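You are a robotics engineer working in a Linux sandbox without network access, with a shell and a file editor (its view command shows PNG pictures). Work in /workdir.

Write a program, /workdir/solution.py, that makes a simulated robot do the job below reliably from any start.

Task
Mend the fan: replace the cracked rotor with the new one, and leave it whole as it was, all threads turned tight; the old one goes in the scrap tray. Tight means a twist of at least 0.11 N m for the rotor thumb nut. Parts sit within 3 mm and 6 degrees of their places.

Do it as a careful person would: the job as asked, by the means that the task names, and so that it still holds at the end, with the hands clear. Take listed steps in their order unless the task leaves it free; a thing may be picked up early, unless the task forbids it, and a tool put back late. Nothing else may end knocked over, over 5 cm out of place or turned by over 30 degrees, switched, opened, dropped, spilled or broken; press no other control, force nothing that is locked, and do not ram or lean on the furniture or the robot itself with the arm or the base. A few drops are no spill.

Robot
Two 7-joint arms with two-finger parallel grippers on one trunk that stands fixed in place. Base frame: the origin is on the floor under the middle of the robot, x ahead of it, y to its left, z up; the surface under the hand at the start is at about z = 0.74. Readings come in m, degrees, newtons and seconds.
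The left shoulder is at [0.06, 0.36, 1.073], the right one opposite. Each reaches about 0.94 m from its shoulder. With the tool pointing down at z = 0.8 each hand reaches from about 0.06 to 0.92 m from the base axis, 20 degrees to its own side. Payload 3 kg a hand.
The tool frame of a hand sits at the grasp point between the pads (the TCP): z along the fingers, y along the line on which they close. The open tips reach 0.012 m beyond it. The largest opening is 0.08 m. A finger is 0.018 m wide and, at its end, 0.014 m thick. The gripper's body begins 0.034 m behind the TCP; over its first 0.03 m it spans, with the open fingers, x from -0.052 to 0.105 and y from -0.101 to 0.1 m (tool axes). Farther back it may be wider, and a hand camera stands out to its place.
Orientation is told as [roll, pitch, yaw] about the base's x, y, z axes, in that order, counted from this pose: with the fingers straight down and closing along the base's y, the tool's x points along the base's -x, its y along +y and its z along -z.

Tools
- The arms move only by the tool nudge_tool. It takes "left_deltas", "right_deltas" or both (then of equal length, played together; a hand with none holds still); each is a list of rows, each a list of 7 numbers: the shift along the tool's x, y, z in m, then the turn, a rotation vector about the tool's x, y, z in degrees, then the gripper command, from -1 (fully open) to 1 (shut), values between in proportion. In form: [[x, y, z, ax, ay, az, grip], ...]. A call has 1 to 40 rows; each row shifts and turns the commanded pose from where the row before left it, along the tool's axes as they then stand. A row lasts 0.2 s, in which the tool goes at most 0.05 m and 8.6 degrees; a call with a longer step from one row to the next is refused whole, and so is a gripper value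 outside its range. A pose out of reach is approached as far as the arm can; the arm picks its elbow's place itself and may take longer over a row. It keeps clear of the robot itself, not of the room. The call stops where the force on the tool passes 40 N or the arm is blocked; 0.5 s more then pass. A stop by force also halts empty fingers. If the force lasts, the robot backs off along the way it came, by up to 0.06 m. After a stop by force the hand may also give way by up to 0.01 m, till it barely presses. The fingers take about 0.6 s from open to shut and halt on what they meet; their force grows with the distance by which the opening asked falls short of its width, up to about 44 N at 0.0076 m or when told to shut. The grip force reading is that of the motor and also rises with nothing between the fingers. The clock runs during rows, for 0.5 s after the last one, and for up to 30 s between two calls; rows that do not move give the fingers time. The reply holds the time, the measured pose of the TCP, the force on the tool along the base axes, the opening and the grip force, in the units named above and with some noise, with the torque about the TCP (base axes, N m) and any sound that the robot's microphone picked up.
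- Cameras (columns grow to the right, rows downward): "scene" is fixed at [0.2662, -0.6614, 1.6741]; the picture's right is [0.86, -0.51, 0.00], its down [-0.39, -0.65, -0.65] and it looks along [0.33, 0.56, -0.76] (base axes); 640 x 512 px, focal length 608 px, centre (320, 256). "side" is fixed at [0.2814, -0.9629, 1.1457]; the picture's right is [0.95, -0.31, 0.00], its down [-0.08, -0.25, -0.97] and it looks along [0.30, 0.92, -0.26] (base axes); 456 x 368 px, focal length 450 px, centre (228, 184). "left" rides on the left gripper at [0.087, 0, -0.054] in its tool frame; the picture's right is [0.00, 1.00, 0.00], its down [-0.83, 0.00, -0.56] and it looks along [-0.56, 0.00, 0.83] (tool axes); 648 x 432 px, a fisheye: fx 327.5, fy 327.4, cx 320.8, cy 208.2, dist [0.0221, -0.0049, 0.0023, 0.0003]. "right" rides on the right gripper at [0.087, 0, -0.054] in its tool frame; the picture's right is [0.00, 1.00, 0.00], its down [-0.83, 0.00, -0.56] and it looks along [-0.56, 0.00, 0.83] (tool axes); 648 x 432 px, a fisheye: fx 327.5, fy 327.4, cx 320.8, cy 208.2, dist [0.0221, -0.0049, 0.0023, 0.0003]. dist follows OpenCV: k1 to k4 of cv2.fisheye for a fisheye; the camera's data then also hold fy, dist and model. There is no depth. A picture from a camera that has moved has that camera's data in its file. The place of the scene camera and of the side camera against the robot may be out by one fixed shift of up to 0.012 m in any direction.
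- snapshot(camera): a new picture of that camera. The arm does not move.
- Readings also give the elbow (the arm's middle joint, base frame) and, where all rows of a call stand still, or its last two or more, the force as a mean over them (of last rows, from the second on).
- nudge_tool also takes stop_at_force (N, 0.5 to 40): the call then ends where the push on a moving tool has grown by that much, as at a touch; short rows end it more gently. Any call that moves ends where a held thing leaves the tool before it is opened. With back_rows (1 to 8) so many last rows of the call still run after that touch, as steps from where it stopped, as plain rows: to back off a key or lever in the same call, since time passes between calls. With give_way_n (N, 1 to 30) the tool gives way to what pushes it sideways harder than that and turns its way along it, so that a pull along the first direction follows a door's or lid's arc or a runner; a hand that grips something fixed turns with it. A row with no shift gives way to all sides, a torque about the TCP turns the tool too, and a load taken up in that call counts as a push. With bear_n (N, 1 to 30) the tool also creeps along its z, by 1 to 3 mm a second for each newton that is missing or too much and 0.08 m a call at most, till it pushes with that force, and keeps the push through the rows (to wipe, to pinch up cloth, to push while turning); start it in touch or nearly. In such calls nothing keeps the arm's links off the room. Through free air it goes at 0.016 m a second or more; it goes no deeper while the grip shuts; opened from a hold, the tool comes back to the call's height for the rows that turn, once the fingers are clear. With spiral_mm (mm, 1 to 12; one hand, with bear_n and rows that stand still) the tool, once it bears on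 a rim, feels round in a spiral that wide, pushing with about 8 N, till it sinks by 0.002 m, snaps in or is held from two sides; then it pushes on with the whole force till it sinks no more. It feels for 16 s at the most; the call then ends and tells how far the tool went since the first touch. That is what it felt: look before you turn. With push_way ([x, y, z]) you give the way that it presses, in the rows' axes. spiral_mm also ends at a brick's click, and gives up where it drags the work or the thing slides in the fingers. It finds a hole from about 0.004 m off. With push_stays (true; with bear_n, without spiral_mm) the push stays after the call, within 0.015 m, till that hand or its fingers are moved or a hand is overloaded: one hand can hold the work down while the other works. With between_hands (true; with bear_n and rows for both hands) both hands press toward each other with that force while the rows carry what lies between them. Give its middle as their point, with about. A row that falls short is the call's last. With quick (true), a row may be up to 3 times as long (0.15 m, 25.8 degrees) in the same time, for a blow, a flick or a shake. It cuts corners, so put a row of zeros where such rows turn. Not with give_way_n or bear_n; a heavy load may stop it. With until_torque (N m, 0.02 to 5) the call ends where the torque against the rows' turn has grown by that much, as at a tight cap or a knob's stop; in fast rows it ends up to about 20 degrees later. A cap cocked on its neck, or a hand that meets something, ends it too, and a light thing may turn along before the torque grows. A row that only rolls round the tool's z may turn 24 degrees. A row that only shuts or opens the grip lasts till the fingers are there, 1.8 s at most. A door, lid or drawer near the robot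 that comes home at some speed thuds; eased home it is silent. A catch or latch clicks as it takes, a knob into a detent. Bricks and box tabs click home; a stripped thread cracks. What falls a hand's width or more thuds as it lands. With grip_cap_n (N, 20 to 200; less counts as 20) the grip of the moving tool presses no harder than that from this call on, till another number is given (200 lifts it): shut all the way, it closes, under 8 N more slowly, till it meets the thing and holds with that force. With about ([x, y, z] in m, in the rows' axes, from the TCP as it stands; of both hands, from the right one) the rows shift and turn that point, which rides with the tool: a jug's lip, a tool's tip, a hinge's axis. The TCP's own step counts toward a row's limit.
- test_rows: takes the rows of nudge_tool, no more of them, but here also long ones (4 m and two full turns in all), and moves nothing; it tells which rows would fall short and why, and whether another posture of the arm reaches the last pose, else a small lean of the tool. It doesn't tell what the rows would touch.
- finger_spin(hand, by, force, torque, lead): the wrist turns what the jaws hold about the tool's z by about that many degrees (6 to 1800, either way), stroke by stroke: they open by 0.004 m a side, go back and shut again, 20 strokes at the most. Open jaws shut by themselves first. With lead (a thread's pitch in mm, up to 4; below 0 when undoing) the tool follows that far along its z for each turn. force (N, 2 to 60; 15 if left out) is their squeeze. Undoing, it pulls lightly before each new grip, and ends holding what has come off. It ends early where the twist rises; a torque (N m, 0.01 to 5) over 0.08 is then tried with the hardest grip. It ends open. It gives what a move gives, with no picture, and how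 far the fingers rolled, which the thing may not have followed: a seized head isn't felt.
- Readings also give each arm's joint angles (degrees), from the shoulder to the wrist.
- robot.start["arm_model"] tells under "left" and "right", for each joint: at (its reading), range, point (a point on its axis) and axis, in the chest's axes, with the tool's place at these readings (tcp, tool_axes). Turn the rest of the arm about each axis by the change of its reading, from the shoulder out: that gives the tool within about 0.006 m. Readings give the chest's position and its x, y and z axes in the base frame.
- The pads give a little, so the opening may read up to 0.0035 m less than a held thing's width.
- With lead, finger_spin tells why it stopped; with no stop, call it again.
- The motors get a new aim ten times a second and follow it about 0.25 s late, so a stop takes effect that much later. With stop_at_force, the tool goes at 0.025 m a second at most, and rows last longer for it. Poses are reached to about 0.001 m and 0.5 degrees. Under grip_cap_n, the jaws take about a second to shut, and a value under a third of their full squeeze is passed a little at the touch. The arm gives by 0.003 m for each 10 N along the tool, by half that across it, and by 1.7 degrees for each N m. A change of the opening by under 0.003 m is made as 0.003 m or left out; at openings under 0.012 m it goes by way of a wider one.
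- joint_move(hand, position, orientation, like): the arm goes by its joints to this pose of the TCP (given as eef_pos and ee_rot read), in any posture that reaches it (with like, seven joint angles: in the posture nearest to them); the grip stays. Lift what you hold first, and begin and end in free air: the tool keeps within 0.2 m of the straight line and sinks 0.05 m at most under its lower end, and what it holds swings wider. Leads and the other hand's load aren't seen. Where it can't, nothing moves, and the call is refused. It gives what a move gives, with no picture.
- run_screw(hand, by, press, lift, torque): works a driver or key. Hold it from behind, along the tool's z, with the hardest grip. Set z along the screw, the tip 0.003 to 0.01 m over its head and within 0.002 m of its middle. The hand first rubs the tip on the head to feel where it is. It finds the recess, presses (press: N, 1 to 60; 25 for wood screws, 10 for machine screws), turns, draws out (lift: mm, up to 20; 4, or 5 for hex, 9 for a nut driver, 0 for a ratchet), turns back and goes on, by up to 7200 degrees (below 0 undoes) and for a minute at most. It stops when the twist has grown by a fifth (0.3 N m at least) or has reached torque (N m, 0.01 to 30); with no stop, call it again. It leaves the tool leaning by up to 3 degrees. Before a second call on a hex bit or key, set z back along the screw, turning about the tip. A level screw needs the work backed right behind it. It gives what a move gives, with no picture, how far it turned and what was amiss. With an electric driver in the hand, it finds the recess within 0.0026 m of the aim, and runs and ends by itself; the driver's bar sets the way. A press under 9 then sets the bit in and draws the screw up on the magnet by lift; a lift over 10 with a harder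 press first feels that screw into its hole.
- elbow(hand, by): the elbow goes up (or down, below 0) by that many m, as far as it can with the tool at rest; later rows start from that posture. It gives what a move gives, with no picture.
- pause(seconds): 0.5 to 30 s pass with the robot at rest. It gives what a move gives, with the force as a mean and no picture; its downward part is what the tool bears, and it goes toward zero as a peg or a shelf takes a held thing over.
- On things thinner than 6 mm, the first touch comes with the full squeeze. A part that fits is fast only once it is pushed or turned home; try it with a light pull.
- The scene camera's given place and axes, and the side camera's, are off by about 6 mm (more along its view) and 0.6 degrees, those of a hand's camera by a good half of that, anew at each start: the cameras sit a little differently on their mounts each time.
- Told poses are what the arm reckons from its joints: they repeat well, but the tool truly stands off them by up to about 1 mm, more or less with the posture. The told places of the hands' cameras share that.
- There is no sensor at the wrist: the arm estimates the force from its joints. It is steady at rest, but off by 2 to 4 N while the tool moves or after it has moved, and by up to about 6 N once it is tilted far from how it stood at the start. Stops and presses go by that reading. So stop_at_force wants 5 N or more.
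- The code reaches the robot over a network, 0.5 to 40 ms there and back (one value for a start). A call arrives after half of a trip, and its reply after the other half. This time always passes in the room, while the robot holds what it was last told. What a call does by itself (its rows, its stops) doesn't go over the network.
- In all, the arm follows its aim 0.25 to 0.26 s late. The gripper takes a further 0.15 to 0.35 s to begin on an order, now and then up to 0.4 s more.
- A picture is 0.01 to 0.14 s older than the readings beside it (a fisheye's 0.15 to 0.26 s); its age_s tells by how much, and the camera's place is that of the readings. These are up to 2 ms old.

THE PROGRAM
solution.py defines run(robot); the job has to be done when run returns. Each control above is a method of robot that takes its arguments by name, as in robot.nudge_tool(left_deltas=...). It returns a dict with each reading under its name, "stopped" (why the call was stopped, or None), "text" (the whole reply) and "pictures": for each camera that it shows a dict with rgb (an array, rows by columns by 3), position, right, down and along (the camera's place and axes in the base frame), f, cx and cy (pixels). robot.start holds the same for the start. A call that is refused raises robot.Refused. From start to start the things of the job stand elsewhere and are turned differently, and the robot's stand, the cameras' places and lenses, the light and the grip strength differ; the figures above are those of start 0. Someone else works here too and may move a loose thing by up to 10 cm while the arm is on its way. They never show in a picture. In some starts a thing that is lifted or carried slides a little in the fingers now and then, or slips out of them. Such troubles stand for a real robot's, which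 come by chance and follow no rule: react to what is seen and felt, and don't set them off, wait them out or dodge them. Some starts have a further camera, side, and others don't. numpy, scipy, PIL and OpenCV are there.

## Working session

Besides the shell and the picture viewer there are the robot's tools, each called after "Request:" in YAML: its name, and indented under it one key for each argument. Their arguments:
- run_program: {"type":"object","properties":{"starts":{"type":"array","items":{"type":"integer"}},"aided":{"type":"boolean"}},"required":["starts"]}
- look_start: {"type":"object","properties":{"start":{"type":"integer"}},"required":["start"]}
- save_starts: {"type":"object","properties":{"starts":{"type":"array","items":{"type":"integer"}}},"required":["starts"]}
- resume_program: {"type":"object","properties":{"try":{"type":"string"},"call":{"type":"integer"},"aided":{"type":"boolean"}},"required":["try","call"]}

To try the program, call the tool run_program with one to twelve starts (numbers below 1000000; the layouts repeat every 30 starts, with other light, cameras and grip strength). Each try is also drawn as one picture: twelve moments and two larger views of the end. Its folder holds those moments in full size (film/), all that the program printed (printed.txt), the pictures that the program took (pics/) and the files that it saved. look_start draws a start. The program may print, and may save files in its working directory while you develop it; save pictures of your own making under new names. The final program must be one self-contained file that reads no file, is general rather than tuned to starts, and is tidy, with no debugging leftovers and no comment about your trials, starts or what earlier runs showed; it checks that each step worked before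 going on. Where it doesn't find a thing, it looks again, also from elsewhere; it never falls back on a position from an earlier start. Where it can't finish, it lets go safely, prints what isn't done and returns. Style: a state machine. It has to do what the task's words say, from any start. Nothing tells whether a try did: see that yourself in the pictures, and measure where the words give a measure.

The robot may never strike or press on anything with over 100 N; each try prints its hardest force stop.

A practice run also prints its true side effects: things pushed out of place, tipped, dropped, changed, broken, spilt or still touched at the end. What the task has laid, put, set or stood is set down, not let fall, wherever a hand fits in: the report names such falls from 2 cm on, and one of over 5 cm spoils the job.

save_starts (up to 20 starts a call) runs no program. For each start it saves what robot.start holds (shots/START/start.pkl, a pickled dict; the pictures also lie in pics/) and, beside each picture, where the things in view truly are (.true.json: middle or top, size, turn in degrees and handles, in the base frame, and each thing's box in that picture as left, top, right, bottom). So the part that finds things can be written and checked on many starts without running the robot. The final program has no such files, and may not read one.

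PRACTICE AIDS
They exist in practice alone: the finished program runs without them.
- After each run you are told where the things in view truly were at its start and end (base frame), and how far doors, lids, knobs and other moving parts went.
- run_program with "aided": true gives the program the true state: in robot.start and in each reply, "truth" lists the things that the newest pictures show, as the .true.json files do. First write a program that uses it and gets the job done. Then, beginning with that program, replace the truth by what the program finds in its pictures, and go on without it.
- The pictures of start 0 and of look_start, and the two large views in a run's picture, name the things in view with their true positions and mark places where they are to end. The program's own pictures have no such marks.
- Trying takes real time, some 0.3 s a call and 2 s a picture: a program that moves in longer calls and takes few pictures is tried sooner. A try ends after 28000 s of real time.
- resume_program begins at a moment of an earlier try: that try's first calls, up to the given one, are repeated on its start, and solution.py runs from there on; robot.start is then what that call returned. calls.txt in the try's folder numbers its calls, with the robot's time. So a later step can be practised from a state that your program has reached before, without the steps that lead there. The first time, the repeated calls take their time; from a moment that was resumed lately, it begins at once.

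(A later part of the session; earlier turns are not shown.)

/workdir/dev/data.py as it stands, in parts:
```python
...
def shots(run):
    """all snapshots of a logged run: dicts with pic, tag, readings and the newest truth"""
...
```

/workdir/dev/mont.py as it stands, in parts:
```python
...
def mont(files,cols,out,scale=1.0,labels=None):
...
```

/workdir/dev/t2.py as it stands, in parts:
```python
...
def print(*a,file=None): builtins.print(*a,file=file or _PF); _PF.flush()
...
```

View /tmp/m.png

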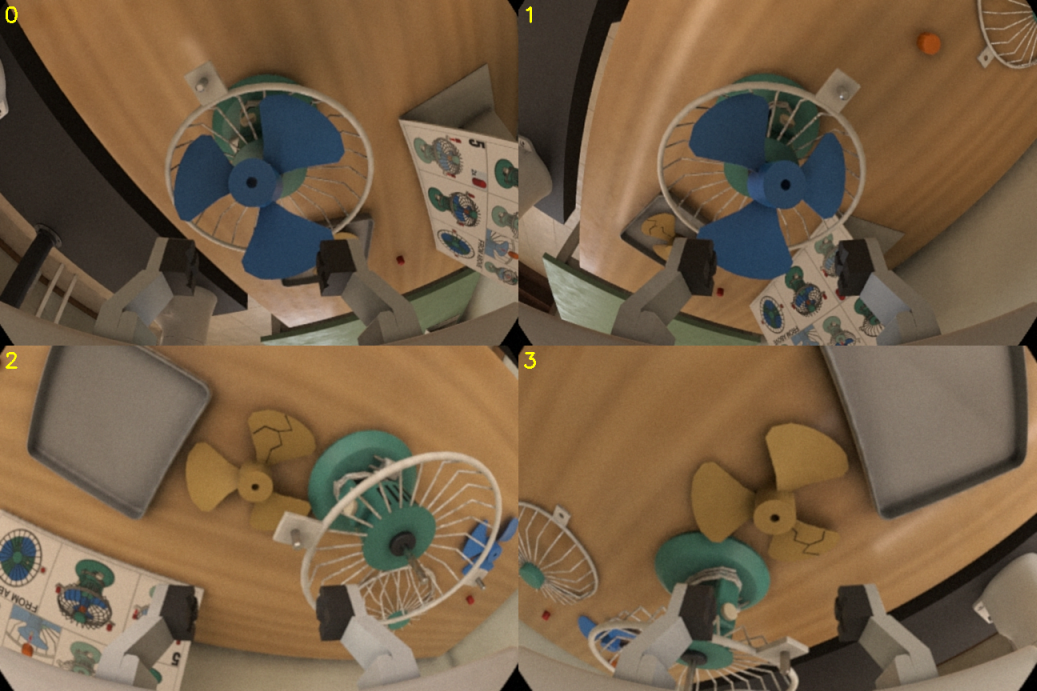

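```bash
cd /workdir && python - <<'E'
import re
L=open('runs/030_start20/log.txt').read().split('\n')
i=next(k for k,l in enumerate(L) if 'DROP thumb nut at r 0.03' in l); n=0
for k in range(i,len(L)):
    l=L[k]
    if 'choose_grasp' in l and 'None' not in l:
        n+=1
        if n>9: break
        print(l.strip('# ')[24:90])
        for j in range(k,k+60):
            if 'stop_=6' in L[j] or (L[j].startswith('> ') and ', 1.0)' in L[j]): print('     ',re.sub(r'Mz \S+ ','',L[j+1][4:])[8:105],'|',L[j+2][:0])
            if 'confirm' in L[j] and 'False' in L[j]: print('      confirm False',L[j][-16:])
            if L[j].lstrip('# ').startswith('grasp ->'): print('     ',L[j].strip('# ')[:14]); break
E
cd dev; python - <<'E'
from data import *; from mont import mont
S=shots('030_start20'); mont([cv2.imread(S[i-1]['file'])[120:432,120:540] for i in(65,66,70,78,82,86)],3,'/tmp/m.png',0.9,[65,66,70,78,82,86])
E
```

```text
> [left (0.5608 0.0664 0.8696 y-84.5 t0.0)]   pic64
      l [0.561, 0.0666, 0.8694] [0.0, 0.0, -83.5] F [0.8, -1.5, 0.3] w 0.0403 j7 -45.4 | 
      confirm False 9 sup 0.12 pic66
      grasp -> False
> [left (0.5603 0.0709 0.8687 y-131.8 t0.0)]   pic69
      l [0.5609, 0.0709, 0.8948] [0.2, -0.1, -131.0] F [1.4, 1.5, 1.0] w 0.0403 j7 -95.1 | 
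      l [0.5608, 0.0709, 0.8948] [0.2, -0.1, -131.1] F [0.9, 1.9, 0.7] w 0.0405 j7 -95.1 | 
      grasp -> False
> [left (0.5605 0.0713 0.8695 y-84.0 t45.0)]   pic73
      l [0.5607, 0.0702, 0.9103] [0.3, 44.9, -83.9] F [1.1, 1.4, 0.8] w 0.0403 j7 -31.3 | 
      l [0.5607, 0.0701, 0.9103] [0.3, 45.0, -83.9] F [2.6, 0.5, 0.9] w 0.0403 j7 -31.2 | 
      grasp -> False
> [left (0.5604 0.0713 0.8694 y49.2 t0.0)]   pic77
      l [0.5604, 0.0713, 0.8945] [0.2, 0.1, 48.1] F [3.7, -0.4, 1.3] w 0.0403 j7 74.8 | 
      l [0.5605, 0.0712, 0.8945] [0.2, 0.1, 48.1] F [2.5, -0.6, 1.8] w 0.0403 j7 74.8 | 
      grasp -> False
> [right (0.5603 0.0711 0.8685 y93.8 t0.0)]   pic81
      r [0.5606, 0.0716, 0.8747] [0.1, 0.1, 93.1] F [0.0, -0.3, -0.5] w 0.04 j7 -42.6 | 
      r [0.5606, 0.0716, 0.8746] [-0.1, 0.0, 93.0] F [1.0, -2.2, -1.4] w 0.04 j7 -42.4 | 
      grasp -> False
> [left (0.5602 0.0766 0.8697 y-86.2 t0.0)]   pic85
      l [0.56, 0.0755, 0.8737] [0.0, 0.0, -86.0] F [0.5, -1.1, -0.4] w 0.04 j7 -52.4 | 
      l [0.56, 0.0759, 0.8738] [0.0, -0.1, -85.7] F [0.1, -0.8, -0.3] w 0.0402 j7 -52.2 | 
      grasp -> False
> [left (0.5609 0.0667 0.8685 y-85.3 t0.0)]   pic92
      l [0.5614, 0.0663, 0.8684] [-0.3, -0.1, -85.3] F [0.3, -1.3, -1.0] w 0.0403 j7 -53.9 | 
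      confirm False 1 sup 0.25 pic94
      grasp -> False
> [left (0.5605 0.0716 0.8686 y-130.4 t0.0)]   pic97
      l [0.5615, 0.0721, 0.8945] [0.1, -0.2, -130.1] F [2.2, 0.4, 2.0] w 0.0403 j7 -100.0 | 
      l [0.5615, 0.0723, 0.8945] [0.0, 0.2, -129.8] F [1.4, 0.9, 1.3] w 0.0403 j7 -99.3 | 
      grasp -> False
> [left (0.5607 0.0717 0.8686 y48.7 t0.0)]   pic101
      l [0.5606, 0.0712, 0.8945] [0.2, -0.1, 47.5] F [3.0, -1.5, 1.9] w 0.0403 j7 70.5 | 
      l [0.5608, 0.0712, 0.8946] [0.2, -0.1, 47.5] F [1.9, -0.8, 1.7] w 0.0403 j7 70.6 | 
      grasp -> False
```

View /tmp/m.png

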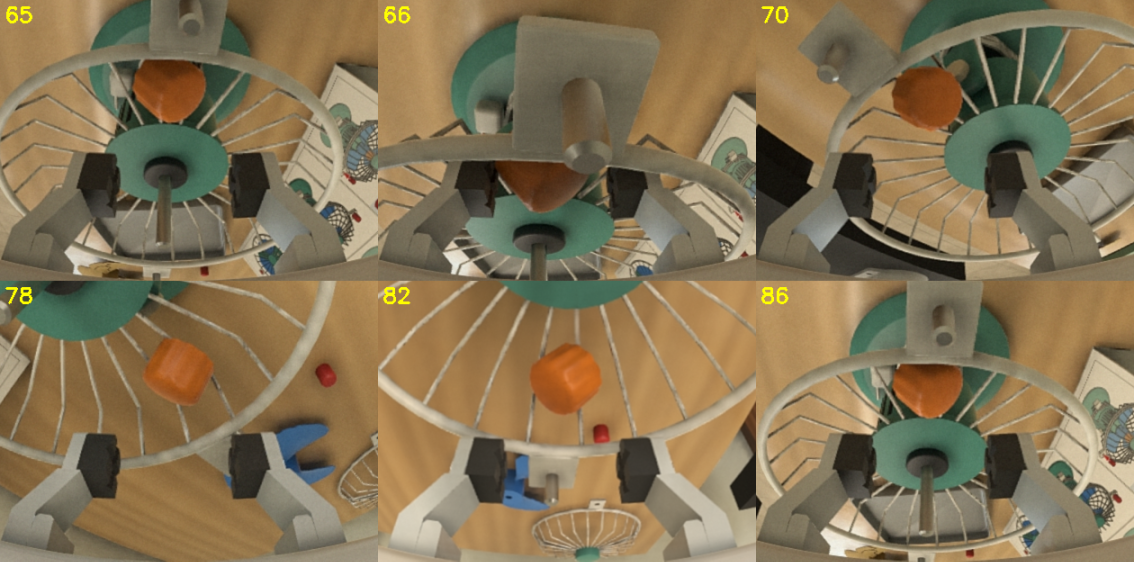

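```bash
cd /workdir; wc -l src/*.py; cat src/p0_head.py src/p1_see.py
```

```text
   20 src/p0_head.py
  295 src/p1_see.py
  242 src/p2_parts.py
  199 src/p3_hand.py
   66 src/p4_bench.py
  543 src/p5_skills.py
  256 src/p6_job.py
 1621 total
"""Mends the table fan.

A state machine takes the fan apart (clips, guard, thumb nut, cracked rotor), lays the cracked rotor in the
scrap tray and builds the fan up again with the new one. Every place comes from the hands' cameras: the
outlines of the parts are fitted to the edges in their pictures. Units are m, degrees and newtons.
"""
import copy
import itertools
import math
import re
from collections import Counter
from dataclasses import dataclass, replace
from enum import Enum
from functools import partial

import cv2
import numpy as np
from scipy.spatial.transform import Rotation

TABLE = 0.74
# ---------------------------------------------------------------- geometry

def turn(degrees, axis="z"):
    return Rotation.from_euler(axis, degrees, degrees=True).as_matrix()


def wrap(degrees, period=360.0):
    return (degrees + period / 2) % period - period / 2


def unit(v):
    return v / np.maximum(np.linalg.norm(v, axis=-1, keepdims=True), 1e-12)


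def gap(a, b):
    """Distance between two places, seen from above."""
    return math.hypot(a[0] - b[0], a[1] - b[1])


def circle(radius, z=0.0, count=48):
    a = np.linspace(0, 2 * np.pi, count, endpoint=False)
    return np.column_stack([radius * np.cos(a), radius * np.sin(a), np.full(count, z)])


class Pose:
    """Place and axes of a thing or a tool."""

    def __init__(self, p, R=None):
        self.p = np.array(p, float)
        self.R = np.eye(3) if R is None else R

    def __mul__(self, other):
        return Pose(self.p + self.R @ other.p, self.R @ other.R)

    def inverse(self):
        return Pose(-self.R.T @ self.p, self.R.T)

    def place(self, points):
        return self.p + np.asarray(points) @ self.R.T

    def at_height(self, z):
        return Pose([self.p[0], self.p[1], z], self.R)

    def raised(self, by):
        return self.at_height(self.p[2] + by)

    def stepped(self, step, axes):
        """This pose after a shift and a turn (m, radians) along some axes."""
        return Pose(self.p + axes @ step[:3], Rotation.from_rotvec(axes @ step[3:]).as_matrix() @ self.R)

    @property
    def yaw(self):
        return math.degrees(math.atan2(-self.R[0, 1], self.R[1, 1]))

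    @property
    def heading(self):
        """The way toward which it tilts."""
        return math.degrees(math.atan2(self.R[1, 2], self.R[0, 2]))

    @property
    def tilt(self):
        return math.degrees(math.acos(np.clip(self.R[2, 2], -1, 1)))


def upright(xy, z, yaw=0.0):
    return Pose([xy[0], xy[1], z], turn(yaw))


def leaning(place, yaw, lean):
    return Pose(place, turn(yaw) @ turn(lean, "y"))


def lean_of(pose):
    """How far a pose tilts toward x."""
    return math.degrees(math.atan2(pose.R[0, 2], pose.R[2, 2]))


# ---------------------------------------------------------------- shapes
# A shape is a list of pieces. A piece has a colour and gives its outline as seen from an eye:
# closed loops of points, each with +1 if the piece lies inside the loop and -1 if outside.

def spread(corners, count):
    loop = np.vstack([corners, corners[:1]])
    run = np.r_[0, np.cumsum(np.linalg.norm(np.diff(loop, axis=0), axis=1))]
    at = (np.arange(count) + 0.5) * run[-1] / count
    return np.column_stack([np.interp(at, run, axis) for axis in loop.T])


class Solid:
    """A convex piece, given by points on its skin."""

    def __init__(self, colour, points, count=60):
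        self.colour, self.points, self.count = colour, np.array(points, float), count

    def outline(self, eye):
        rays = self.points - eye
        axes = np.linalg.svd(rays.mean(0)[None])[2]
        flat = rays @ axes[1:].T / np.abs(rays @ axes[0])[:, None]
        hull = cv2.convexHull(flat.astype(np.float32), returnPoints=False)[:, 0]
        return [(spread(self.points[hull], self.count), 1)]


class Sheet:
    """A thin piece, given by the corners of its rim."""

    def __init__(self, colour, corners, count=60):
        self.colour, self.points = colour, spread(np.array(corners, float), count)

    def outline(self, eye):
        return [(self.points, 1)]


class Hoop:
    """A level ring of round wire."""

    def __init__(self, colour, radius, z, wire, count=110):
        self.colour, self.points, self.wire = colour, circle(radius, z, count), wire

    def outline(self, eye):
        along = np.roll(self.points, -1, 0) - np.roll(self.points, 1, 0)
        side = unit(np.cross(along, self.points - eye))
        side *= self.wire * np.sign(np.sum(side[:, :2] * self.points[:, :2]))
        return [(self.points + side, 1), (self.points - side, -1)]


def drum(colour, radius, low, high, round_top=0.0, round_foot=0.0, count=60):
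    """An upright cylinder with rounded edges."""
    rings = []
    for a in np.linspace(0, np.pi / 2, 5):
        rings.append(circle(radius - round_top * (1 - np.cos(a)), high - round_top * (1 - np.sin(a))))
        rings.append(circle(radius - round_foot * (1 - np.cos(a)), low + round_foot * (1 - np.sin(a))))
    return Solid(colour, np.vstack(rings), count)


def placed(shape, pose):
    pieces = [copy.copy(piece) for piece in shape]
    for piece in pieces:
        piece.points = pose.place(piece.points)
    return pieces


# ---------------------------------------------------------------- pictures

# Colours as ranges of log(red / green), log(blue / green) and log(green), counted from the table top's.
COLOURS = {
    "red": ((0.40, 9), (-0.15, 9), (-9, 9)),
    "orange": ((0.13, 0.62), (-9, 0.10), (-9, 9)),
    "green": ((-9, -0.42), (-9, 0.52), (-9, 9)),
    "blue": ((-9, -0.36), (0.50, 9), (-9, 9)),
    "pale": ((-0.42, -0.08), (0.16, 0.50), (-0.55, 9)),
    "grey": ((-0.42, -0.08), (0.16, 0.50), (-1.1, 9)),
    "tan": ((-0.15, 0.15), (-0.40, -0.08), (-9, 9)),
    "wood": ((-0.08, 0.08), (-0.08, 0.10), (-0.9, 9)),
}
EDGE_WEIGHT = 0.5


def sample(image, uv):
    flat = uv.reshape(len(uv), -1, 2).astype(np.float32)
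    values = cv2.remap(image, flat[..., 0], flat[..., 1], cv2.INTER_LINEAR)
    return values.reshape(uv.shape[:-1] + image.shape[2:])


class Camera:
    """What has been learnt of one camera: how it sits on its mount and how it shows the table top."""

    def __init__(self):
        self.mount = Pose([0, 0, 0])
        self.doubt = np.r_[[0.004] * 3, np.radians([0.4] * 3)]  # how far off that it may sit, along and about its axes
        self.wood = None


class View:
    """One fisheye picture with its lens and place."""

    def __init__(self, picture, camera):
        self.camera = camera
        self.told = Pose(picture["position"], Rotation.from_matrix(
            np.array([picture["right"], picture["down"], picture["along"]]).T).as_matrix())
        self.focal = np.array([picture["f"], picture["fy"]])
        self.centre = np.array([picture["cx"], picture["cy"]])
        self.dist = picture["dist"]
        self.rgb = cv2.GaussianBlur(np.asarray(picture["rgb"], np.float32), (0, 0), 0.7)
        self.size = np.array(self.rgb.shape[1::-1])
        red, green, blue = np.moveaxis(np.log(self.rgb + 6), -1, 0)
        self.tint = np.dstack([red - green, blue - green, green])
        self.masks = {}
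        if camera.wood is None:
            camera.wood = self.table_tint()

    @property
    def pose(self):
        return self.told * self.camera.mount

    def project(self, points):
        pose = self.pose
        q = (np.asarray(points) - pose.p) @ pose.R
        off = np.hypot(q[..., 0], q[..., 1]) + 1e-12
        angle = np.arctan2(off, q[..., 2])
        stretch = 1 + sum(k * angle ** (2 * i + 2) for i, k in enumerate(self.dist))
        return self.centre + self.focal * q[..., :2] * (angle * stretch / off)[..., None]

    def shows(self, uv, margin=2):
        return np.all((uv >= margin) & (uv < self.size - 1 - margin), axis=-1)

    def table_tint(self):
        """The commonest tint of the working surface in front of the robot."""
        x, y = np.mgrid[0.35:0.9:0.01, -0.6:0.6:0.01]
        uv = self.project(np.dstack([x, y, np.full_like(x, TABLE)])).reshape(-1, 2)
        tints = sample(self.tint, uv[self.shows(uv)])
        warmth = tints[:, 0] - tints[:, 1]
        tints = tints[warmth > np.percentile(warmth, 85) - 0.2]
        tint = np.median(tints, 0)
        return np.median(tints[np.linalg.norm(tints[:, :2] - tint[:2], axis=1) < 0.1], 0)

    def mask(self, colour):
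        """How well each pixel fits a colour, from 0 to 1."""
        if colour not in self.masks:
            low, high = np.array(COLOURS[colour], np.float32).T
            tint = self.tint - self.camera.wood.astype(np.float32)
            inside = np.minimum(tint - low, high - tint).min(-1)
            self.masks[colour] = np.clip(0.5 + inside / 0.08, 0, 1)
        return self.masks[colour]

    def share(self, colour, points):
        """How well the picture fits a colour at these places; nan where it doesn't show them."""
        uv = self.project(points)
        return np.where(self.shows(uv), sample(self.mask(colour), uv), np.nan)

    def edges(self, colour, uv, outward, reach):
        """How far out from each pixel, along its normal, the colour ends; nan where it doesn't."""
        t = np.arange(-reach - 2, reach + 2.01, 0.5)
        lines = uv[:, None] + t[:, None] * outward[:, None]
        fits, rgb = sample(self.mask(colour), lines), sample(self.rgb, lines)
        drop = fits[:, :-8] - fits[:, 8:]
        steep = np.linalg.norm(rgb[:, 2:] - rgb[:, :-2], axis=-1) / (np.linalg.norm(rgb, axis=-1).mean(1)[:, None] + 40)
        before, here, after = steep[:, 2:-4], steep[:, 3:-3], steep[:, 4:-2]
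        t = t[4:-4]
        good = (drop > 0.4) & (here > 0.015) & (here >= before) & (here >= after) & self.shows(lines[:, 4:-4], 4)
        score = np.where(good, drop * np.sqrt(here) * (1 - 0.5 * (t / reach) ** 2), 0)
        best = np.arange(len(uv)), score.argmax(1)
        peak = 0.25 * (before - after)[best] / np.minimum((before - 2 * here + after)[best], -1e-9)
        return np.where(score[best] > 0, t[best[1]] + peak, np.nan)

    def compare(self, shape, pose, reach):
        """Outline points of a shape, the pixels gained per metre that each moves, and how far off the edges lie."""
        eye = pose.inverse().place(self.pose.p)
        found = []
        for piece in shape:
            for loop, sign in piece.outline(eye):
                points = pose.place(loop)
                uv = self.project(points)
                along = np.roll(uv, -1, 0) - np.roll(uv, 1, 0)
                outward = unit(np.column_stack([along[:, 1], -along[:, 0]]))
                outward *= sign * np.sign(np.sum((uv - uv.mean(0)) * outward))
                gain = np.column_stack([np.sum((self.project(points + 1e-5 * axis) - uv) * outward, 1)
                                        for axis in np.eye(3)]) / 1e-5
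                found.append((points, gain, self.edges(piece.colour, uv, outward, reach)))
        return [np.concatenate(column) for column in zip(*found)]


def fit(shape, guess, views, shift, swing=(0, 0, 0), axes=np.eye(3), reach=12, learn=False):
    """Moves a shape till its outline lies on the edges in some views of one camera.

    shift (m) and swing (degrees) tell how far off the guess may be, along and about the axes.
    The camera's place on its mount is fitted too as far as it is in doubt, and kept if learn is set.
    Gives the pose and the share of the outline that lies on an edge.
    """
    camera = views[0].camera
    mount = camera.mount
    sigma = np.r_[shift, np.radians(swing), camera.doubt]
    state = np.zeros(12)
    pose, support = guess, 0.0
    for span in (reach, reach, max(reach // 2, 3), max(reach // 3, 3), 3, 2, 2):
        slopes, offs = [], []
        for view in views:
            points, gain, off = view.compare(shape, pose, span)
            lens = view.pose
            slopes.append(np.hstack([gain @ axes, np.cross(points - pose.p, gain) @ axes,
                                     -gain @ lens.R, -np.cross(points - lens.p, gain) @ lens.R]))
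            offs.append(off)
        slope, off = np.vstack(slopes) * sigma, np.concatenate(offs)
        seen = np.isfinite(off)
        slope, off = slope[seen], off[seen]
        step = np.zeros(12)
        for scale in (span / 2, span / 3, span / 5, span / 5):
            weight = EDGE_WEIGHT / (1 + ((off - slope @ step) / scale) ** 2) ** 2
            step = np.linalg.solve((slope.T * weight) @ slope + np.eye(12), (slope.T * weight) @ off - state)
        support = np.sum(np.abs(off - slope @ step) < 1.0) / len(seen)
        state += step
        pose = pose.stepped((step * sigma)[:6], axes)
        camera.mount = camera.mount.stepped((step * sigma)[6:], camera.mount.R)
    if not learn:
        camera.mount = mount
    return pose, support
```

```bash
cd /workdir; cat src/p2_parts.py src/p3_hand.py
```

```text
# ---------------------------------------------------------------- the things of the job

PIN = 0.118  # from the fan's axis
RIM = TABLE + 0.143  # the level on which the guard lies, where the fan's own axes start
CAGE = RIM - 0.03  # the floor of the fan's open cage
SAFE = TABLE + 0.07  # nothing loose stands this high; below it the hands feel their way
TRAY_HALF, TRAY_FLOOR = 0.1, 0.004
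PLAY = 0.022  # by which the open jaws are wider than a part


def in_cage(pose):
    return pose.p[2] > SAFE


@dataclass(eq=False)
class Part:
    """A thing of the job. Its own axes start in the middle of its foot."""

    name: str
    shape: list
    blocks: list  # upright cylinders that hold it: x, y, radius, low, high
    period: float = 0.0  # the turn after which it looks the same; 0 if it is round
    least: float = 0.35  # the share of its outline that must show
    grasp: float = 0.0  # height of the TCP over its foot
    width: float = 0.0  # opening of the jaws that hold it
    seat: Pose = None  # its place on the fan
    entry: float = 0.0  # height over the seat at which it meets the shaft or pin
    seated: bool = True
    pose: Pose = None
    hand: object = None

    @property
    def radius(self):
        return max(math.hypot(x, y) + radius for x, y, radius, _, _ in self.blocks)

    @property
    def middle(self):
        return np.array([0, 0, max(high for *_, high in self.blocks) / 2])

    @property
    def opening(self):
        """Of the jaws that come round it; there is little room in the fan's cage."""
        return self.width + (0.013 if in_cage(self.pose) and not self.seated else PLAY)

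    @property
    def handle(self):
        return np.array([0, 0, self.grasp - 0.01])

    def turned_toward(self, pose, yaw):
        """Of the poses that look the same as this one, that nearest to a yaw."""
        off = pose.yaw - yaw
        return pose * upright((0, 0), 0, (wrap(off, self.period) if self.period else 0) - off)

    def on_table(self, pose):
        """The nearest pose in which it rests on the table: upright, on its side or on its head."""
        tilt = 90 * round(pose.tilt / 90)
        middle = [*pose.place(self.middle)[:2], TABLE + (self.width / 2 if tilt == 90 else self.middle[2])]
        tip = turn(pose.heading) @ turn(tilt - pose.tilt, "y") @ turn(-pose.heading)
        return Pose(middle, tip @ pose.R) * Pose(-self.middle)


KNOB = [drum("green", 0.0217, 0.0395, 0.0575, 0.001, 0.003, count=80)]
BLADE = np.array([[7.8, -17.4, 6.3], [16.6, -30.7, 7.3], [41.7, -56.2, 8.1], [41.5, -66.2, 6.7],
                  [29.3, -76.9, 4.3], [15.5, -80.9, 2.3], [0, -82.4, 0]]) / 1000


def tab(side, low, high):
    return Solid("pale", [[x, side * y, z] for x in (-0.012, 0.012) for y in (0.103, 0.13) for z in (low, high)], 70)


def make_fan():
    shape = [Hoop("pale", 0.1, -0.0025, 0.003), tab(1, -0.0045, 0), tab(-1, -0.0045, 0)]
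    foot = [(0, 0, 0.076, -0.143, -0.133), (0, 0, 0.045, -0.143, -0.025), (0, 0, 0.011, -0.025, 0.024)]
    wall = [(x, y, 0.009, low, high) for radius, low, high in ((0.097, -0.03, -0.016), (0.104, -0.016, 0.001))
            for x, y, _ in circle(radius)]
    cage = [(0, 0, 0.09, -0.04, -0.033), *wall]
    pins = [(0, PIN, 0.017, -0.005, 0.016), (0, -PIN, 0.017, -0.005, 0.016)]
    return Part("fan", shape, foot + cage + pins, period=180, least=0.15, seated=False)


def make_guard():
    shape = [Hoop("pale", 0.1, 0.0043, 0.003), tab(1, 0, 0.004), tab(-1, 0, 0.004)] + KNOB
    blocks = [(0, 0, 0.104, 0, 0.045), (0, 0, 0.022, 0, 0.058), (0, PIN, 0.017, 0, 0.004), (0, -PIN, 0.017, 0, 0.004)]
    return Part("guard", shape, blocks, period=180, least=0.25, grasp=0.059, width=0.042,
                seat=Pose([0, 0, 0]), entry=0.016)


def make_clip(hand):
    return Part(f"{hand.name} clip", [drum("red", 0.00873, 0, 0.02, 0.0024, 0.0011)], [(0, 0, 0.012, 0, 0.02)],
                grasp=0.016, width=0.017, seat=upright((0, hand.side * PIN), 0.004, -90 * hand.side), entry=0.012,
                hand=hand)


def make_nut():
    return Part("thumb nut", [drum("orange", 0.0142, 0, 0.0195, 0.003)], [(0, 0, 0.015, 0, 0.02)],
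                grasp=0.016, width=0.027, seat=Pose([0, 0, 0.0115]), entry=0.0115)


def make_rotor(name, colour, seated):
    blade = [Sheet(colour, np.vstack([BLADE, BLADE[-2::-1] * [-1, 1, -1]]) + [0, 0, 0.012])]
    shape = [drum(colour, 0.0192, 0, 0.034)]
    for yaw in (0, 120, 240):
        shape += placed(blade, upright((0, 0), 0, yaw))
    return Part(name, shape, [(0, 0, 0.083, 0, 0.021), (0, 0, 0.02, 0, 0.034)], period=120, least=0.2,
                grasp=0.0355, width=0.037, seat=Pose([0, 0, -0.023]), entry=0.046, seated=seated)


def make_tray():
    corners = np.array([[1, 1, 0], [-1, 1, 0], [-1, -1, 0], [1, -1, 0]])
    skin = [circle(0.0185, z) + corner * (half - 0.0185) for half, z in ((TRAY_HALF - 0.004, 0), (TRAY_HALF, 0.02))
            for corner in corners]
    wall = [(x, y, 0.006, 0, 0.022) for x, y, _ in spread(corners * (TRAY_HALF - 0.004), 48)]
    return Part("scrap tray", [Solid("grey", np.vstack(skin), 120)], wall + [(0, 0, TRAY_HALF, 0, 0)],
                period=90, least=0.15, seated=False)


# ---------------------------------------------------------------- finding things

GRAIN = 0.0025  # cell of the plan views in which things are looked for


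def disc(radius):
    return cv2.getStructuringElement(cv2.MORPH_ELLIPSE, (2 * radius + 1, 2 * radius + 1))


def stencil(pieces, radius):
    """A filter that answers to the plan view of these pieces."""
    half = round(radius / GRAIN) + 8
    ink = np.zeros((2 * half + 1, 2 * half + 1), np.float32)
    for piece in pieces:
        for loop, sign in piece.outline([0, 0, 10]):
            cv2.fillPoly(ink, [np.round(loop[:, 1::-1] / GRAIN + half).astype(np.int32)], float(sign > 0))
    halo = cv2.dilate(ink, disc(6)) - cv2.dilate(ink, disc(2))
    return ink / ink.sum() - halo / halo.sum()


def sightings(view, part, around, within):
    """Rough poses, the likeliest first, at which a picture may show a part standing about a pose."""
    span = np.arange(-within - part.radius, within + part.radius, GRAIN)
    x, y = np.meshgrid(span, span, indexing="ij")
    places = np.dstack([x, y, 0 * x]) + around.p
    yaws = around.yaw + (np.arange(-part.period / 2, part.period / 2, 4) if part.period else np.zeros(1))
    colours = {piece.colour for piece in part.shape}
    scores = np.zeros((len(yaws),) + x.shape, np.float32)
    for colour in colours:
        pieces = [piece for piece in part.shape if piece.colour == colour]
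        level = np.mean([piece.points[:, 2].mean() for piece in pieces])
        plan = np.nan_to_num(view.share(colour, places + [0, 0, level])).astype(np.float32)
        kernel = stencil(pieces, part.radius)
        for score, yaw in zip(scores, yaws):
            turned = cv2.warpAffine(kernel, cv2.getRotationMatrix2D((len(kernel) // 2,) * 2, yaw, 1), kernel.shape)
            score += cv2.filter2D(plan, -1, turned, borderType=cv2.BORDER_CONSTANT) / len(colours)
    score = scores.max(0) * (np.hypot(x, y) < within)
    poses = []
    while score.max() > 0.2 and len(poses) < 5:
        cell = np.unravel_index(score.argmax(), score.shape)
        poses.append(Pose(places[cell], turn(yaws[scores[:, cell[0], cell[1]].argmax()])))
        score[np.hypot(x - x[cell], y - y[cell]) < 0.03] = 0
    return poses


def likeness(part, views, places, turns):
    """How well pictures fit a part's colours, with its handle at many places and the part turned in as many ways."""
    score = 1.0
    for colour in {piece.colour for piece in part.shape}:
        pieces = [piece.points[::len(piece.points) // 37 + 1] for piece in part.shape if piece.colour == colour]
        skin, out = np.vstack(pieces) - part.handle, np.vstack([unit(points - points.mean(0)) for points in pieces])
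        inside, outside = (places[:, None] + (skin + by * out) @ turns.inv().as_matrix() for by in (-0.0015, 0.005))
        shares = [np.nan_to_num(view.share(colour, inside) - 0.7 * view.share(colour, outside)) for view in views]
        score *= np.maximum(np.mean(shares, (0, 2)), 0)
    return score


def hunches(part, views, around, may_be, count=10000, brood=2000):
    """Rough poses at which pictures may show a part that lies anyhow about a place: the fittest of a random search.

    Colour alone doesn't tell the axis of a round part, so that is given in many directions.
    """
    random = np.random.default_rng(0)
    span = 0.13 + part.radius / 2
    places = around.at_height(TABLE).p + random.uniform((-span, -span, 0), (span, span, 0.21), (count, 3))
    tilts = Rotation.from_rotvec(random.normal(0, (0.5, 0.5, 0) if part.period else 2, (count, 3)))
    turns = tilts * Rotation.from_euler("z", random.uniform(0, 2 * np.pi, (count, 1)))
    fittest = np.argsort(-likeness(part, views, places, turns) * may_be(places))
    for lines in [100] * 10 + [40] * 10 + [10] * 6:
        parents, firsts = np.repeat(fittest[:lines], brood // lines), np.arange(0, brood, brood // lines)
        change = random.normal(size=(brood, 6)) * 10 ** random.uniform(-1.2, 0, (brood, 6))
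        change[firsts] = 0
        places = places[parents] + 0.012 * change[:, :3]
        turns = turns[parents] * Rotation.from_rotvec(0.8 * change[:, 3:])
        scores = likeness(part, views, places, turns) * may_be(places)
        fittest = firsts + scores.reshape(lines, -1).argmax(1)
        fittest = fittest[np.argsort(-scores[fittest])]
    poses = [Pose(place, axes) * Pose(-part.handle) for place, axes in zip(places[fittest], turns[fittest].as_matrix())]
    if part.period:
        return poses
    leans = [(yaw, lean) for lean, step in ((0, 360), (30, 60), (60, 36), (90, 30)) for yaw in range(0, 360, step)]
    return [leaning(pose.place(part.middle), *lean) * Pose(-part.middle)
            for pose, lean in zip(itertools.cycle(poses), leans)]


def best(fits):
    return max(fits, key=lambda found: found[1], default=(None, 0.0))


def fit_resting(shape, guess, views):
    """Fits a shape that can only have slid or turned on what it rests on."""
    return fit(shape, guess, views, (0.008, 0.008, 0), (0, 0, 8))


def fit_held(part, tool, held, view):
    """Fits a part that may have slid down or twisted between the fingers."""
    yaws, swing = (range(-16, 17, 4), (1, 2, 5)) if part.period else ([0], (0, 0, 0))
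    starts = [tool * upright((0, 0), -drop, yaw) * held for drop in (0, 0.005) for yaw in yaws]
    return best(fit(part.shape, start, [view], (0.0004, 0.0004, 0.004), swing, tool.R) for start in starts)


def shows_bore(view, part, end):
    """Whether the end of a round part that lies at this pose shows a dark hole."""
    hole, rim = (sample(view.rgb, view.project(end.place(circle(radius, count=12)))).sum(1)
                 for radius in (0.0012, part.width / 2 - 0.002))
    return np.median(hole) < 0.65 * np.median(rim)


def right_way_up(part, pose, views):
    """Turns the pose of a round part end for end if its foot is not the end with the bore."""
    flip = Pose(2 * part.middle, turn(180, "y"))
    ends = [(view, end) for view in views for end in (pose, pose * flip)]
    view, foot = max(ends, key=lambda seen: unit(seen[1].p - seen[0].pose.p) @ seen[1].R[:, 2])
    return foot if shows_bore(view, part, foot) else foot * flip


def fit_fallen(part, guess, views):
    """Fits a part that may lie in any way, and rests it on the table if it lies that low."""
    for _ in range(2):
        guess, support = fit(part.shape, guess, views, (0.004, 0.004, 0.004), (10, 10, 10))
        guess = guess if part.period else right_way_up(part, guess, views)
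    rested = part.on_table(guess)
    over = guess.place(part.middle)[2] - rested.place(part.middle)[2]
    if -0.008 < over < 0.0025 and (not part.period or guess.tilt < 2):
        return fit_resting(part.shape, rested, views)[0], support
    return guess, support * (over > 0)
# ---------------------------------------------------------------- arms

WRIST = 0.207  # from the TCP up to the wrist
NEAREST, FARTHEST = 0.25, 0.8  # reach of the wrist from the shoulder
STIFFNESS = 3300  # N/m along the tool
BODY = np.array([[x, y, 0.034] for x in np.linspace(-0.105, 0.052, 16) for y in np.linspace(-0.1, 0.1, 19)]
                + [[x, y, z] for x in np.linspace(-0.105, 0.052, 8) for y in np.linspace(-0.1, 0.1, 9)
                   for z in np.linspace(0.058, 0.154, 5) if x < -0.1 or x > 0.05 or abs(y) > 0.09])


class Trouble(Exception):
    """A step did not go as it should."""


class Hand:
    """One arm. Its poses are those of the TCP, with z up the hand and x pointing away from its camera."""

    TOOL = np.diag([-1.0, 1.0, -1.0])

    def __init__(self, robot, name, readings):
        self.robot, self.name, self.readings = robot, name, readings
        self.side = 1 if name == "left" else -1
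        model = robot.start["arm_model"][name]
        self.shoulder = np.add(robot.start["chest position"], model["point"][0])
        self.roll_range = model["range"][6]
        self.camera = Camera()
        self.opening = 0.08  # what the next rows ask of the jaws
        self.load = self.held = None  # the part that it carries, and that part's pose in the hand
        self.sounds = set()

    def reading(self, key):
        return self.readings[f"{self.name}_{key}"]

    @property
    def pose(self):
        return Pose(self.reading("eef_pos"), turn(self.reading("ee_rot"), "xyz"))

    @property
    def width(self):
        return self.reading("gripper_width")

    @property
    def push(self):
        return self.reading("wrist_force")[2]

    @property
    def lost_load(self):
        return self.load is not None and self.width < 0.012

    @property
    def holds_fan(self):
        return not self.opening and not self.load

    def hull(self, opening=None):
        """Points on the gripper and on what it carries, or on the empty gripper with this opening."""
        half = (opening or self.opening or self.width) / 2
        fingers = [[x, side * (half + out), z] for x in (-0.009, 0.009) for side in (1, -1)
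                   for out, z in ((0, -0.012), (0.014, -0.012), (0.018, -0.002), (0.022, 0.008), (0.027, 0.02))]
        load = [self.held.place(piece.points[::6]) for piece in self.load.shape] if self.load and not opening else []
        return np.vstack([BODY, fingers, *load])

    def depth(self, pose, opening=None):
        """How far the lowest point of that hull lies under the TCP at a pose."""
        return -(self.hull(opening) @ pose.R[2]).min()

    def forearm(self, pose):
        """Points along the middle of the wrist and of the lower forearm, with the hand at a pose."""
        wrist = pose.place([0, 0, WRIST])
        back = unit((self.shoulder - wrist) * [1, 1, 0])
        return wrist + np.outer([0, 0.05, 0.1, 0.16, 0.22], back) + np.outer([0, 0, 0, 0.04, 0.09], [0, 0, 1])

    def bearing(self, place):
        return math.degrees(math.atan2(place[1] - self.shoulder[1], place[0] - self.shoulder[0]))

    def roll(self, pose, near=None):
        """About what the last joint reads at a pose."""
        near = np.mean(self.roll_range) if near is None else near
        return near + wrap(self.side * (pose.yaw - self.bearing(pose.p)) - near)

    def reaches(self, pose):
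        wrist = pose.place([0, 0, WRIST]) - self.shoulder
        return (NEAREST < math.hypot(*wrist[:2]) and np.linalg.norm(wrist) < FARTHEST
                and self.roll_range[0] + 20 < self.roll(pose) < self.roll_range[1] - 20)

    def way(self, start, goal, step=0.03):
        """Poses along the straight way from one to another; the wrist rolls round the side that it can."""
        now = self.roll(start, self.reading("joint angles")[6])
        spin = self.side * (self.roll(goal) - now) + wrap(self.bearing(goal.p) - self.bearing(start.p))
        if abs(wrap(spin)) < 15:
            spin = wrap(spin)
        lean = Rotation.from_matrix(start.R.T @ turn(-spin) @ goal.R).as_rotvec(degrees=True)
        count = math.ceil(max(1, np.linalg.norm(goal.p - start.p) / step, (abs(spin) + np.linalg.norm(lean)) / 8))
        return [Pose(start.p + share * (goal.p - start.p),
                     turn(share * spin) @ start.R @ Rotation.from_rotvec(share * lean, degrees=True).as_matrix())
                for share in np.linspace(0, 1, count + 1)]

    def rows(self, poses):
        steps = [a.inverse() * b for a, b in zip(poses, poses[1:])]
        return [[*(self.TOOL @ step.p).tolist(),
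                 *(self.TOOL @ Rotation.from_matrix(step.R).as_rotvec(degrees=True)).tolist(),
                 1 - 2 * self.opening / 0.08] for step in steps]

    def rest(self, count):
        return self.rows([Pose([0, 0, 0])] * (count + 1))

    def call(self, control, **arguments):
        try:
            reply = getattr(self.robot, control)(**arguments)
        except self.robot.Refused as refusal:
            raise Trouble(f"{control} was refused: {refusal}") from refusal
        self.readings.update(reply)
        for sounds in re.findall(r"heard: (.*)", reply["text"]):
            self.sounds.update(re.findall(r"\w+", sounds))
        return reply

    def can_go(self, pose):
        """Asks the robot whether the arm gets to a pose from above."""
        above = pose.raised(0.1)
        rows = self.rows(self.way(self.pose, above, 0.1)[:-1:2] + [above, pose])
        return "fall short" not in self.call("test_rows", **{f"{self.name}_deltas": rows})["text"]

    def play(self, rows, **options):
        """Plays rows and tells whether one of the options ended them; any other stop is trouble."""
        for first in range(0, len(rows), 40):
            reply = self.call("nudge_tool", **{f"{self.name}_deltas": rows[first:first + 40]}, **options)
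            stop = reply["stopped"] or ""
            if self.lost_load or "left the tool" in stop:
                raise Trouble(f"the {self.name} hand has lost its hold")
            if "out of reach" in reply["text"]:
                raise Trouble(f"the {self.name} hand fell short")
            if stop and (not options or "its limit" in stop):
                raise Trouble(f"the {self.name} hand was stopped: {stop}")
            if stop:
                return True
        return False

    def move(self, goal, step=0.03):
        self.play(self.rows(self.way(self.pose, goal, step)))

    def rise(self, by, step=0.015):
        self.move(self.pose.raised(by), step)

    def misses(self, goal, shift=0.0006, swing=0.4):
        miss = self.pose.inverse() * goal
        return np.linalg.norm(miss.p) > shift or miss.tilt > swing or abs(miss.yaw) > swing

    def settle(self, goal):
        """Moves to a pose nearby and takes out what the arm misses it by."""
        for _ in range(3):
            if self.misses(goal):
                self.move(goal, 0.01)

    def feel(self, goal):
        """Moves slowly toward a pose and tells whether it met something on the way."""
        return self.play(self.rows(self.way(self.pose, goal, 0.004)), stop_at_force=6)

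    def wriggle(self):
        """Turns the load clockwise under a light push, so that its bore finds the shaft."""
        self.play(self.rows(self.way(self.pose, self.pose * upright((0, 0), 0, -80))) + self.rest(4), bear_n=8)
        self.ease()

    def raise_elbow(self):
        """Brings back an elbow that has swung aside, where it could meet the other arm or the things."""
        out = unit((self.pose.place([0, 0, WRIST]) - self.shoulder)[:2])
        elbow = self.reading("elbow") - self.shoulder
        if abs(out[0] * elbow[1] - out[1] * elbow[0]) > 0.09:
            self.call("elbow", hand=self.name, by=0.3)

    def jaws(self, opening):
        self.opening = opening
        self.play(self.rest(1))

    def take(self, part):
        """Notes that the shut jaws carry a part from now on."""
        self.load, self.held = part, self.pose.inverse() * part.pose
        if part.period:
            self.held = part.turned_toward(self.held, 0)
        elif abs(self.held.R[1, 2]) < 0.4:
            lean = 0 if self.held.tilt < 10 else lean_of(self.held)
            self.held = leaning(self.held.place(part.middle), 0, lean) * Pose(-part.middle)
        part.seated = False

    def ease(self):
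        """Takes off the push that the arm still bears down with."""
        self.play(self.rest(2))
        for _ in range(4):
            if self.push > 6:
                self.rise((self.push - 2) / STIFFNESS, 0.004)

    def let_go(self):
        self.ease()
        if self.load:
            self.load.pose = self.pose * self.held
        self.load = None
        self.jaws(min(self.width + PLAY, 0.08))

    def look(self):
        self.play(self.rest(2))
        return View(self.call("snapshot", camera=self.name)["pictures"][self.name], self.camera)
```

```bash
cd /workdir; cat src/p4_bench.py
```

```text
# ---------------------------------------------------------------- the table

TALL = TABLE + 0.27  # how high a thing that isn't known may stand
CELL = 0.01
X, Y = np.mgrid[0.1:1.3:CELL, -0.9:0.9:CELL]


def distance(cells):
    """How far each of these cells lies from the nearest that isn't one of them."""
    return CELL * cv2.distanceTransform(cells.astype(np.uint8), cv2.DIST_L2, 5)


class Bench:
    """What is known of the table: how far it reaches, where it is bare, and which things stand on it."""

    def __init__(self, things):
        self.things = things
        self.seen = np.zeros(X.shape, np.uint8)
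        self.inland = np.zeros(X.shape)  # each cell's distance from the table's edge
        self.clear = np.zeros(X.shape)  # its distance from what isn't known; below 0 inside that

    def learn(self, view):
        bare = np.nan_to_num(view.share("wood", np.dstack([X, Y, np.full_like(X, TABLE)]))) > 0.5
        self.note(cv2.morphologyEx(bare.astype(np.uint8), cv2.MORPH_OPEN, disc(1)))

    def account_for(self, thing):
        """Counts the patch that a thing hides as seen."""
        self.note(np.hypot(X - thing.pose.p[0], Y - thing.pose.p[1]) < thing.radius + 0.02)

    def note(self, patch):
        self.seen |= patch
        known = cv2.morphologyEx(self.seen, cv2.MORPH_CLOSE, disc(3))
        rims, _ = cv2.findContours(cv2.morphologyEx(known, cv2.MORPH_OPEN, disc(3)), cv2.RETR_EXTERNAL,
                                   cv2.CHAIN_APPROX_SIMPLE)
        if rims:
            top = cv2.fillConvexPoly(0 * known, cv2.convexHull(max(rims, key=cv2.contourArea)), 1)
            known |= X < X[top > 0].min() + 0.04
            self.inland, self.clear = distance(top), distance(known) - distance(1 - known)

    @staticmethod
    def cell(places):
        index = np.round((np.asarray(places)[..., :2] - [X[0, 0], Y[0, 0]]) / CELL).astype(int)
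        return tuple(np.moveaxis(np.clip(index, 0, np.array(X.shape) - 1), -1, 0))

    def blocks(self, without):
        """The cylinders of all things: x, y and z of the middle, radius and half the height."""
        return np.array([[*thing.pose.place([x, y, (low + high) / 2]), radius, (high - low) / 2]
                         for thing in self.things if thing.pose and thing not in without
                         for x, y, radius, low, high in thing.blocks]).reshape(-1, 5).T

    def bears(self, place):
        return self.inland[self.cell(place)] > 0

    def clearance(self, points, without, girth=0.0):
        """How near balls round these points come to a thing, or to what isn't known and may as well be air."""
        x, y, z, radius, half = self.blocks(without)
        beside = np.hypot(points[:, :1] - x, points[:, 1:2] - y) - radius
        over = np.abs(points[:, 2:] - z) - half
        unknown = np.maximum(self.clear[self.cell(points)] - CELL, points[:, 2] - TALL).min() - girth
        return min(np.maximum(beside, over).min(initial=1) - girth, max(unknown, unknown / 8))

    def room(self, without):
        """How much bare table there is round each cell."""
        x, y, _, radius, _ = self.blocks(without)
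        beside = np.hypot(X[..., None] - x, Y[..., None] - y) - radius
        return np.min([self.inland, self.clear, beside.min(-1)], 0)
```

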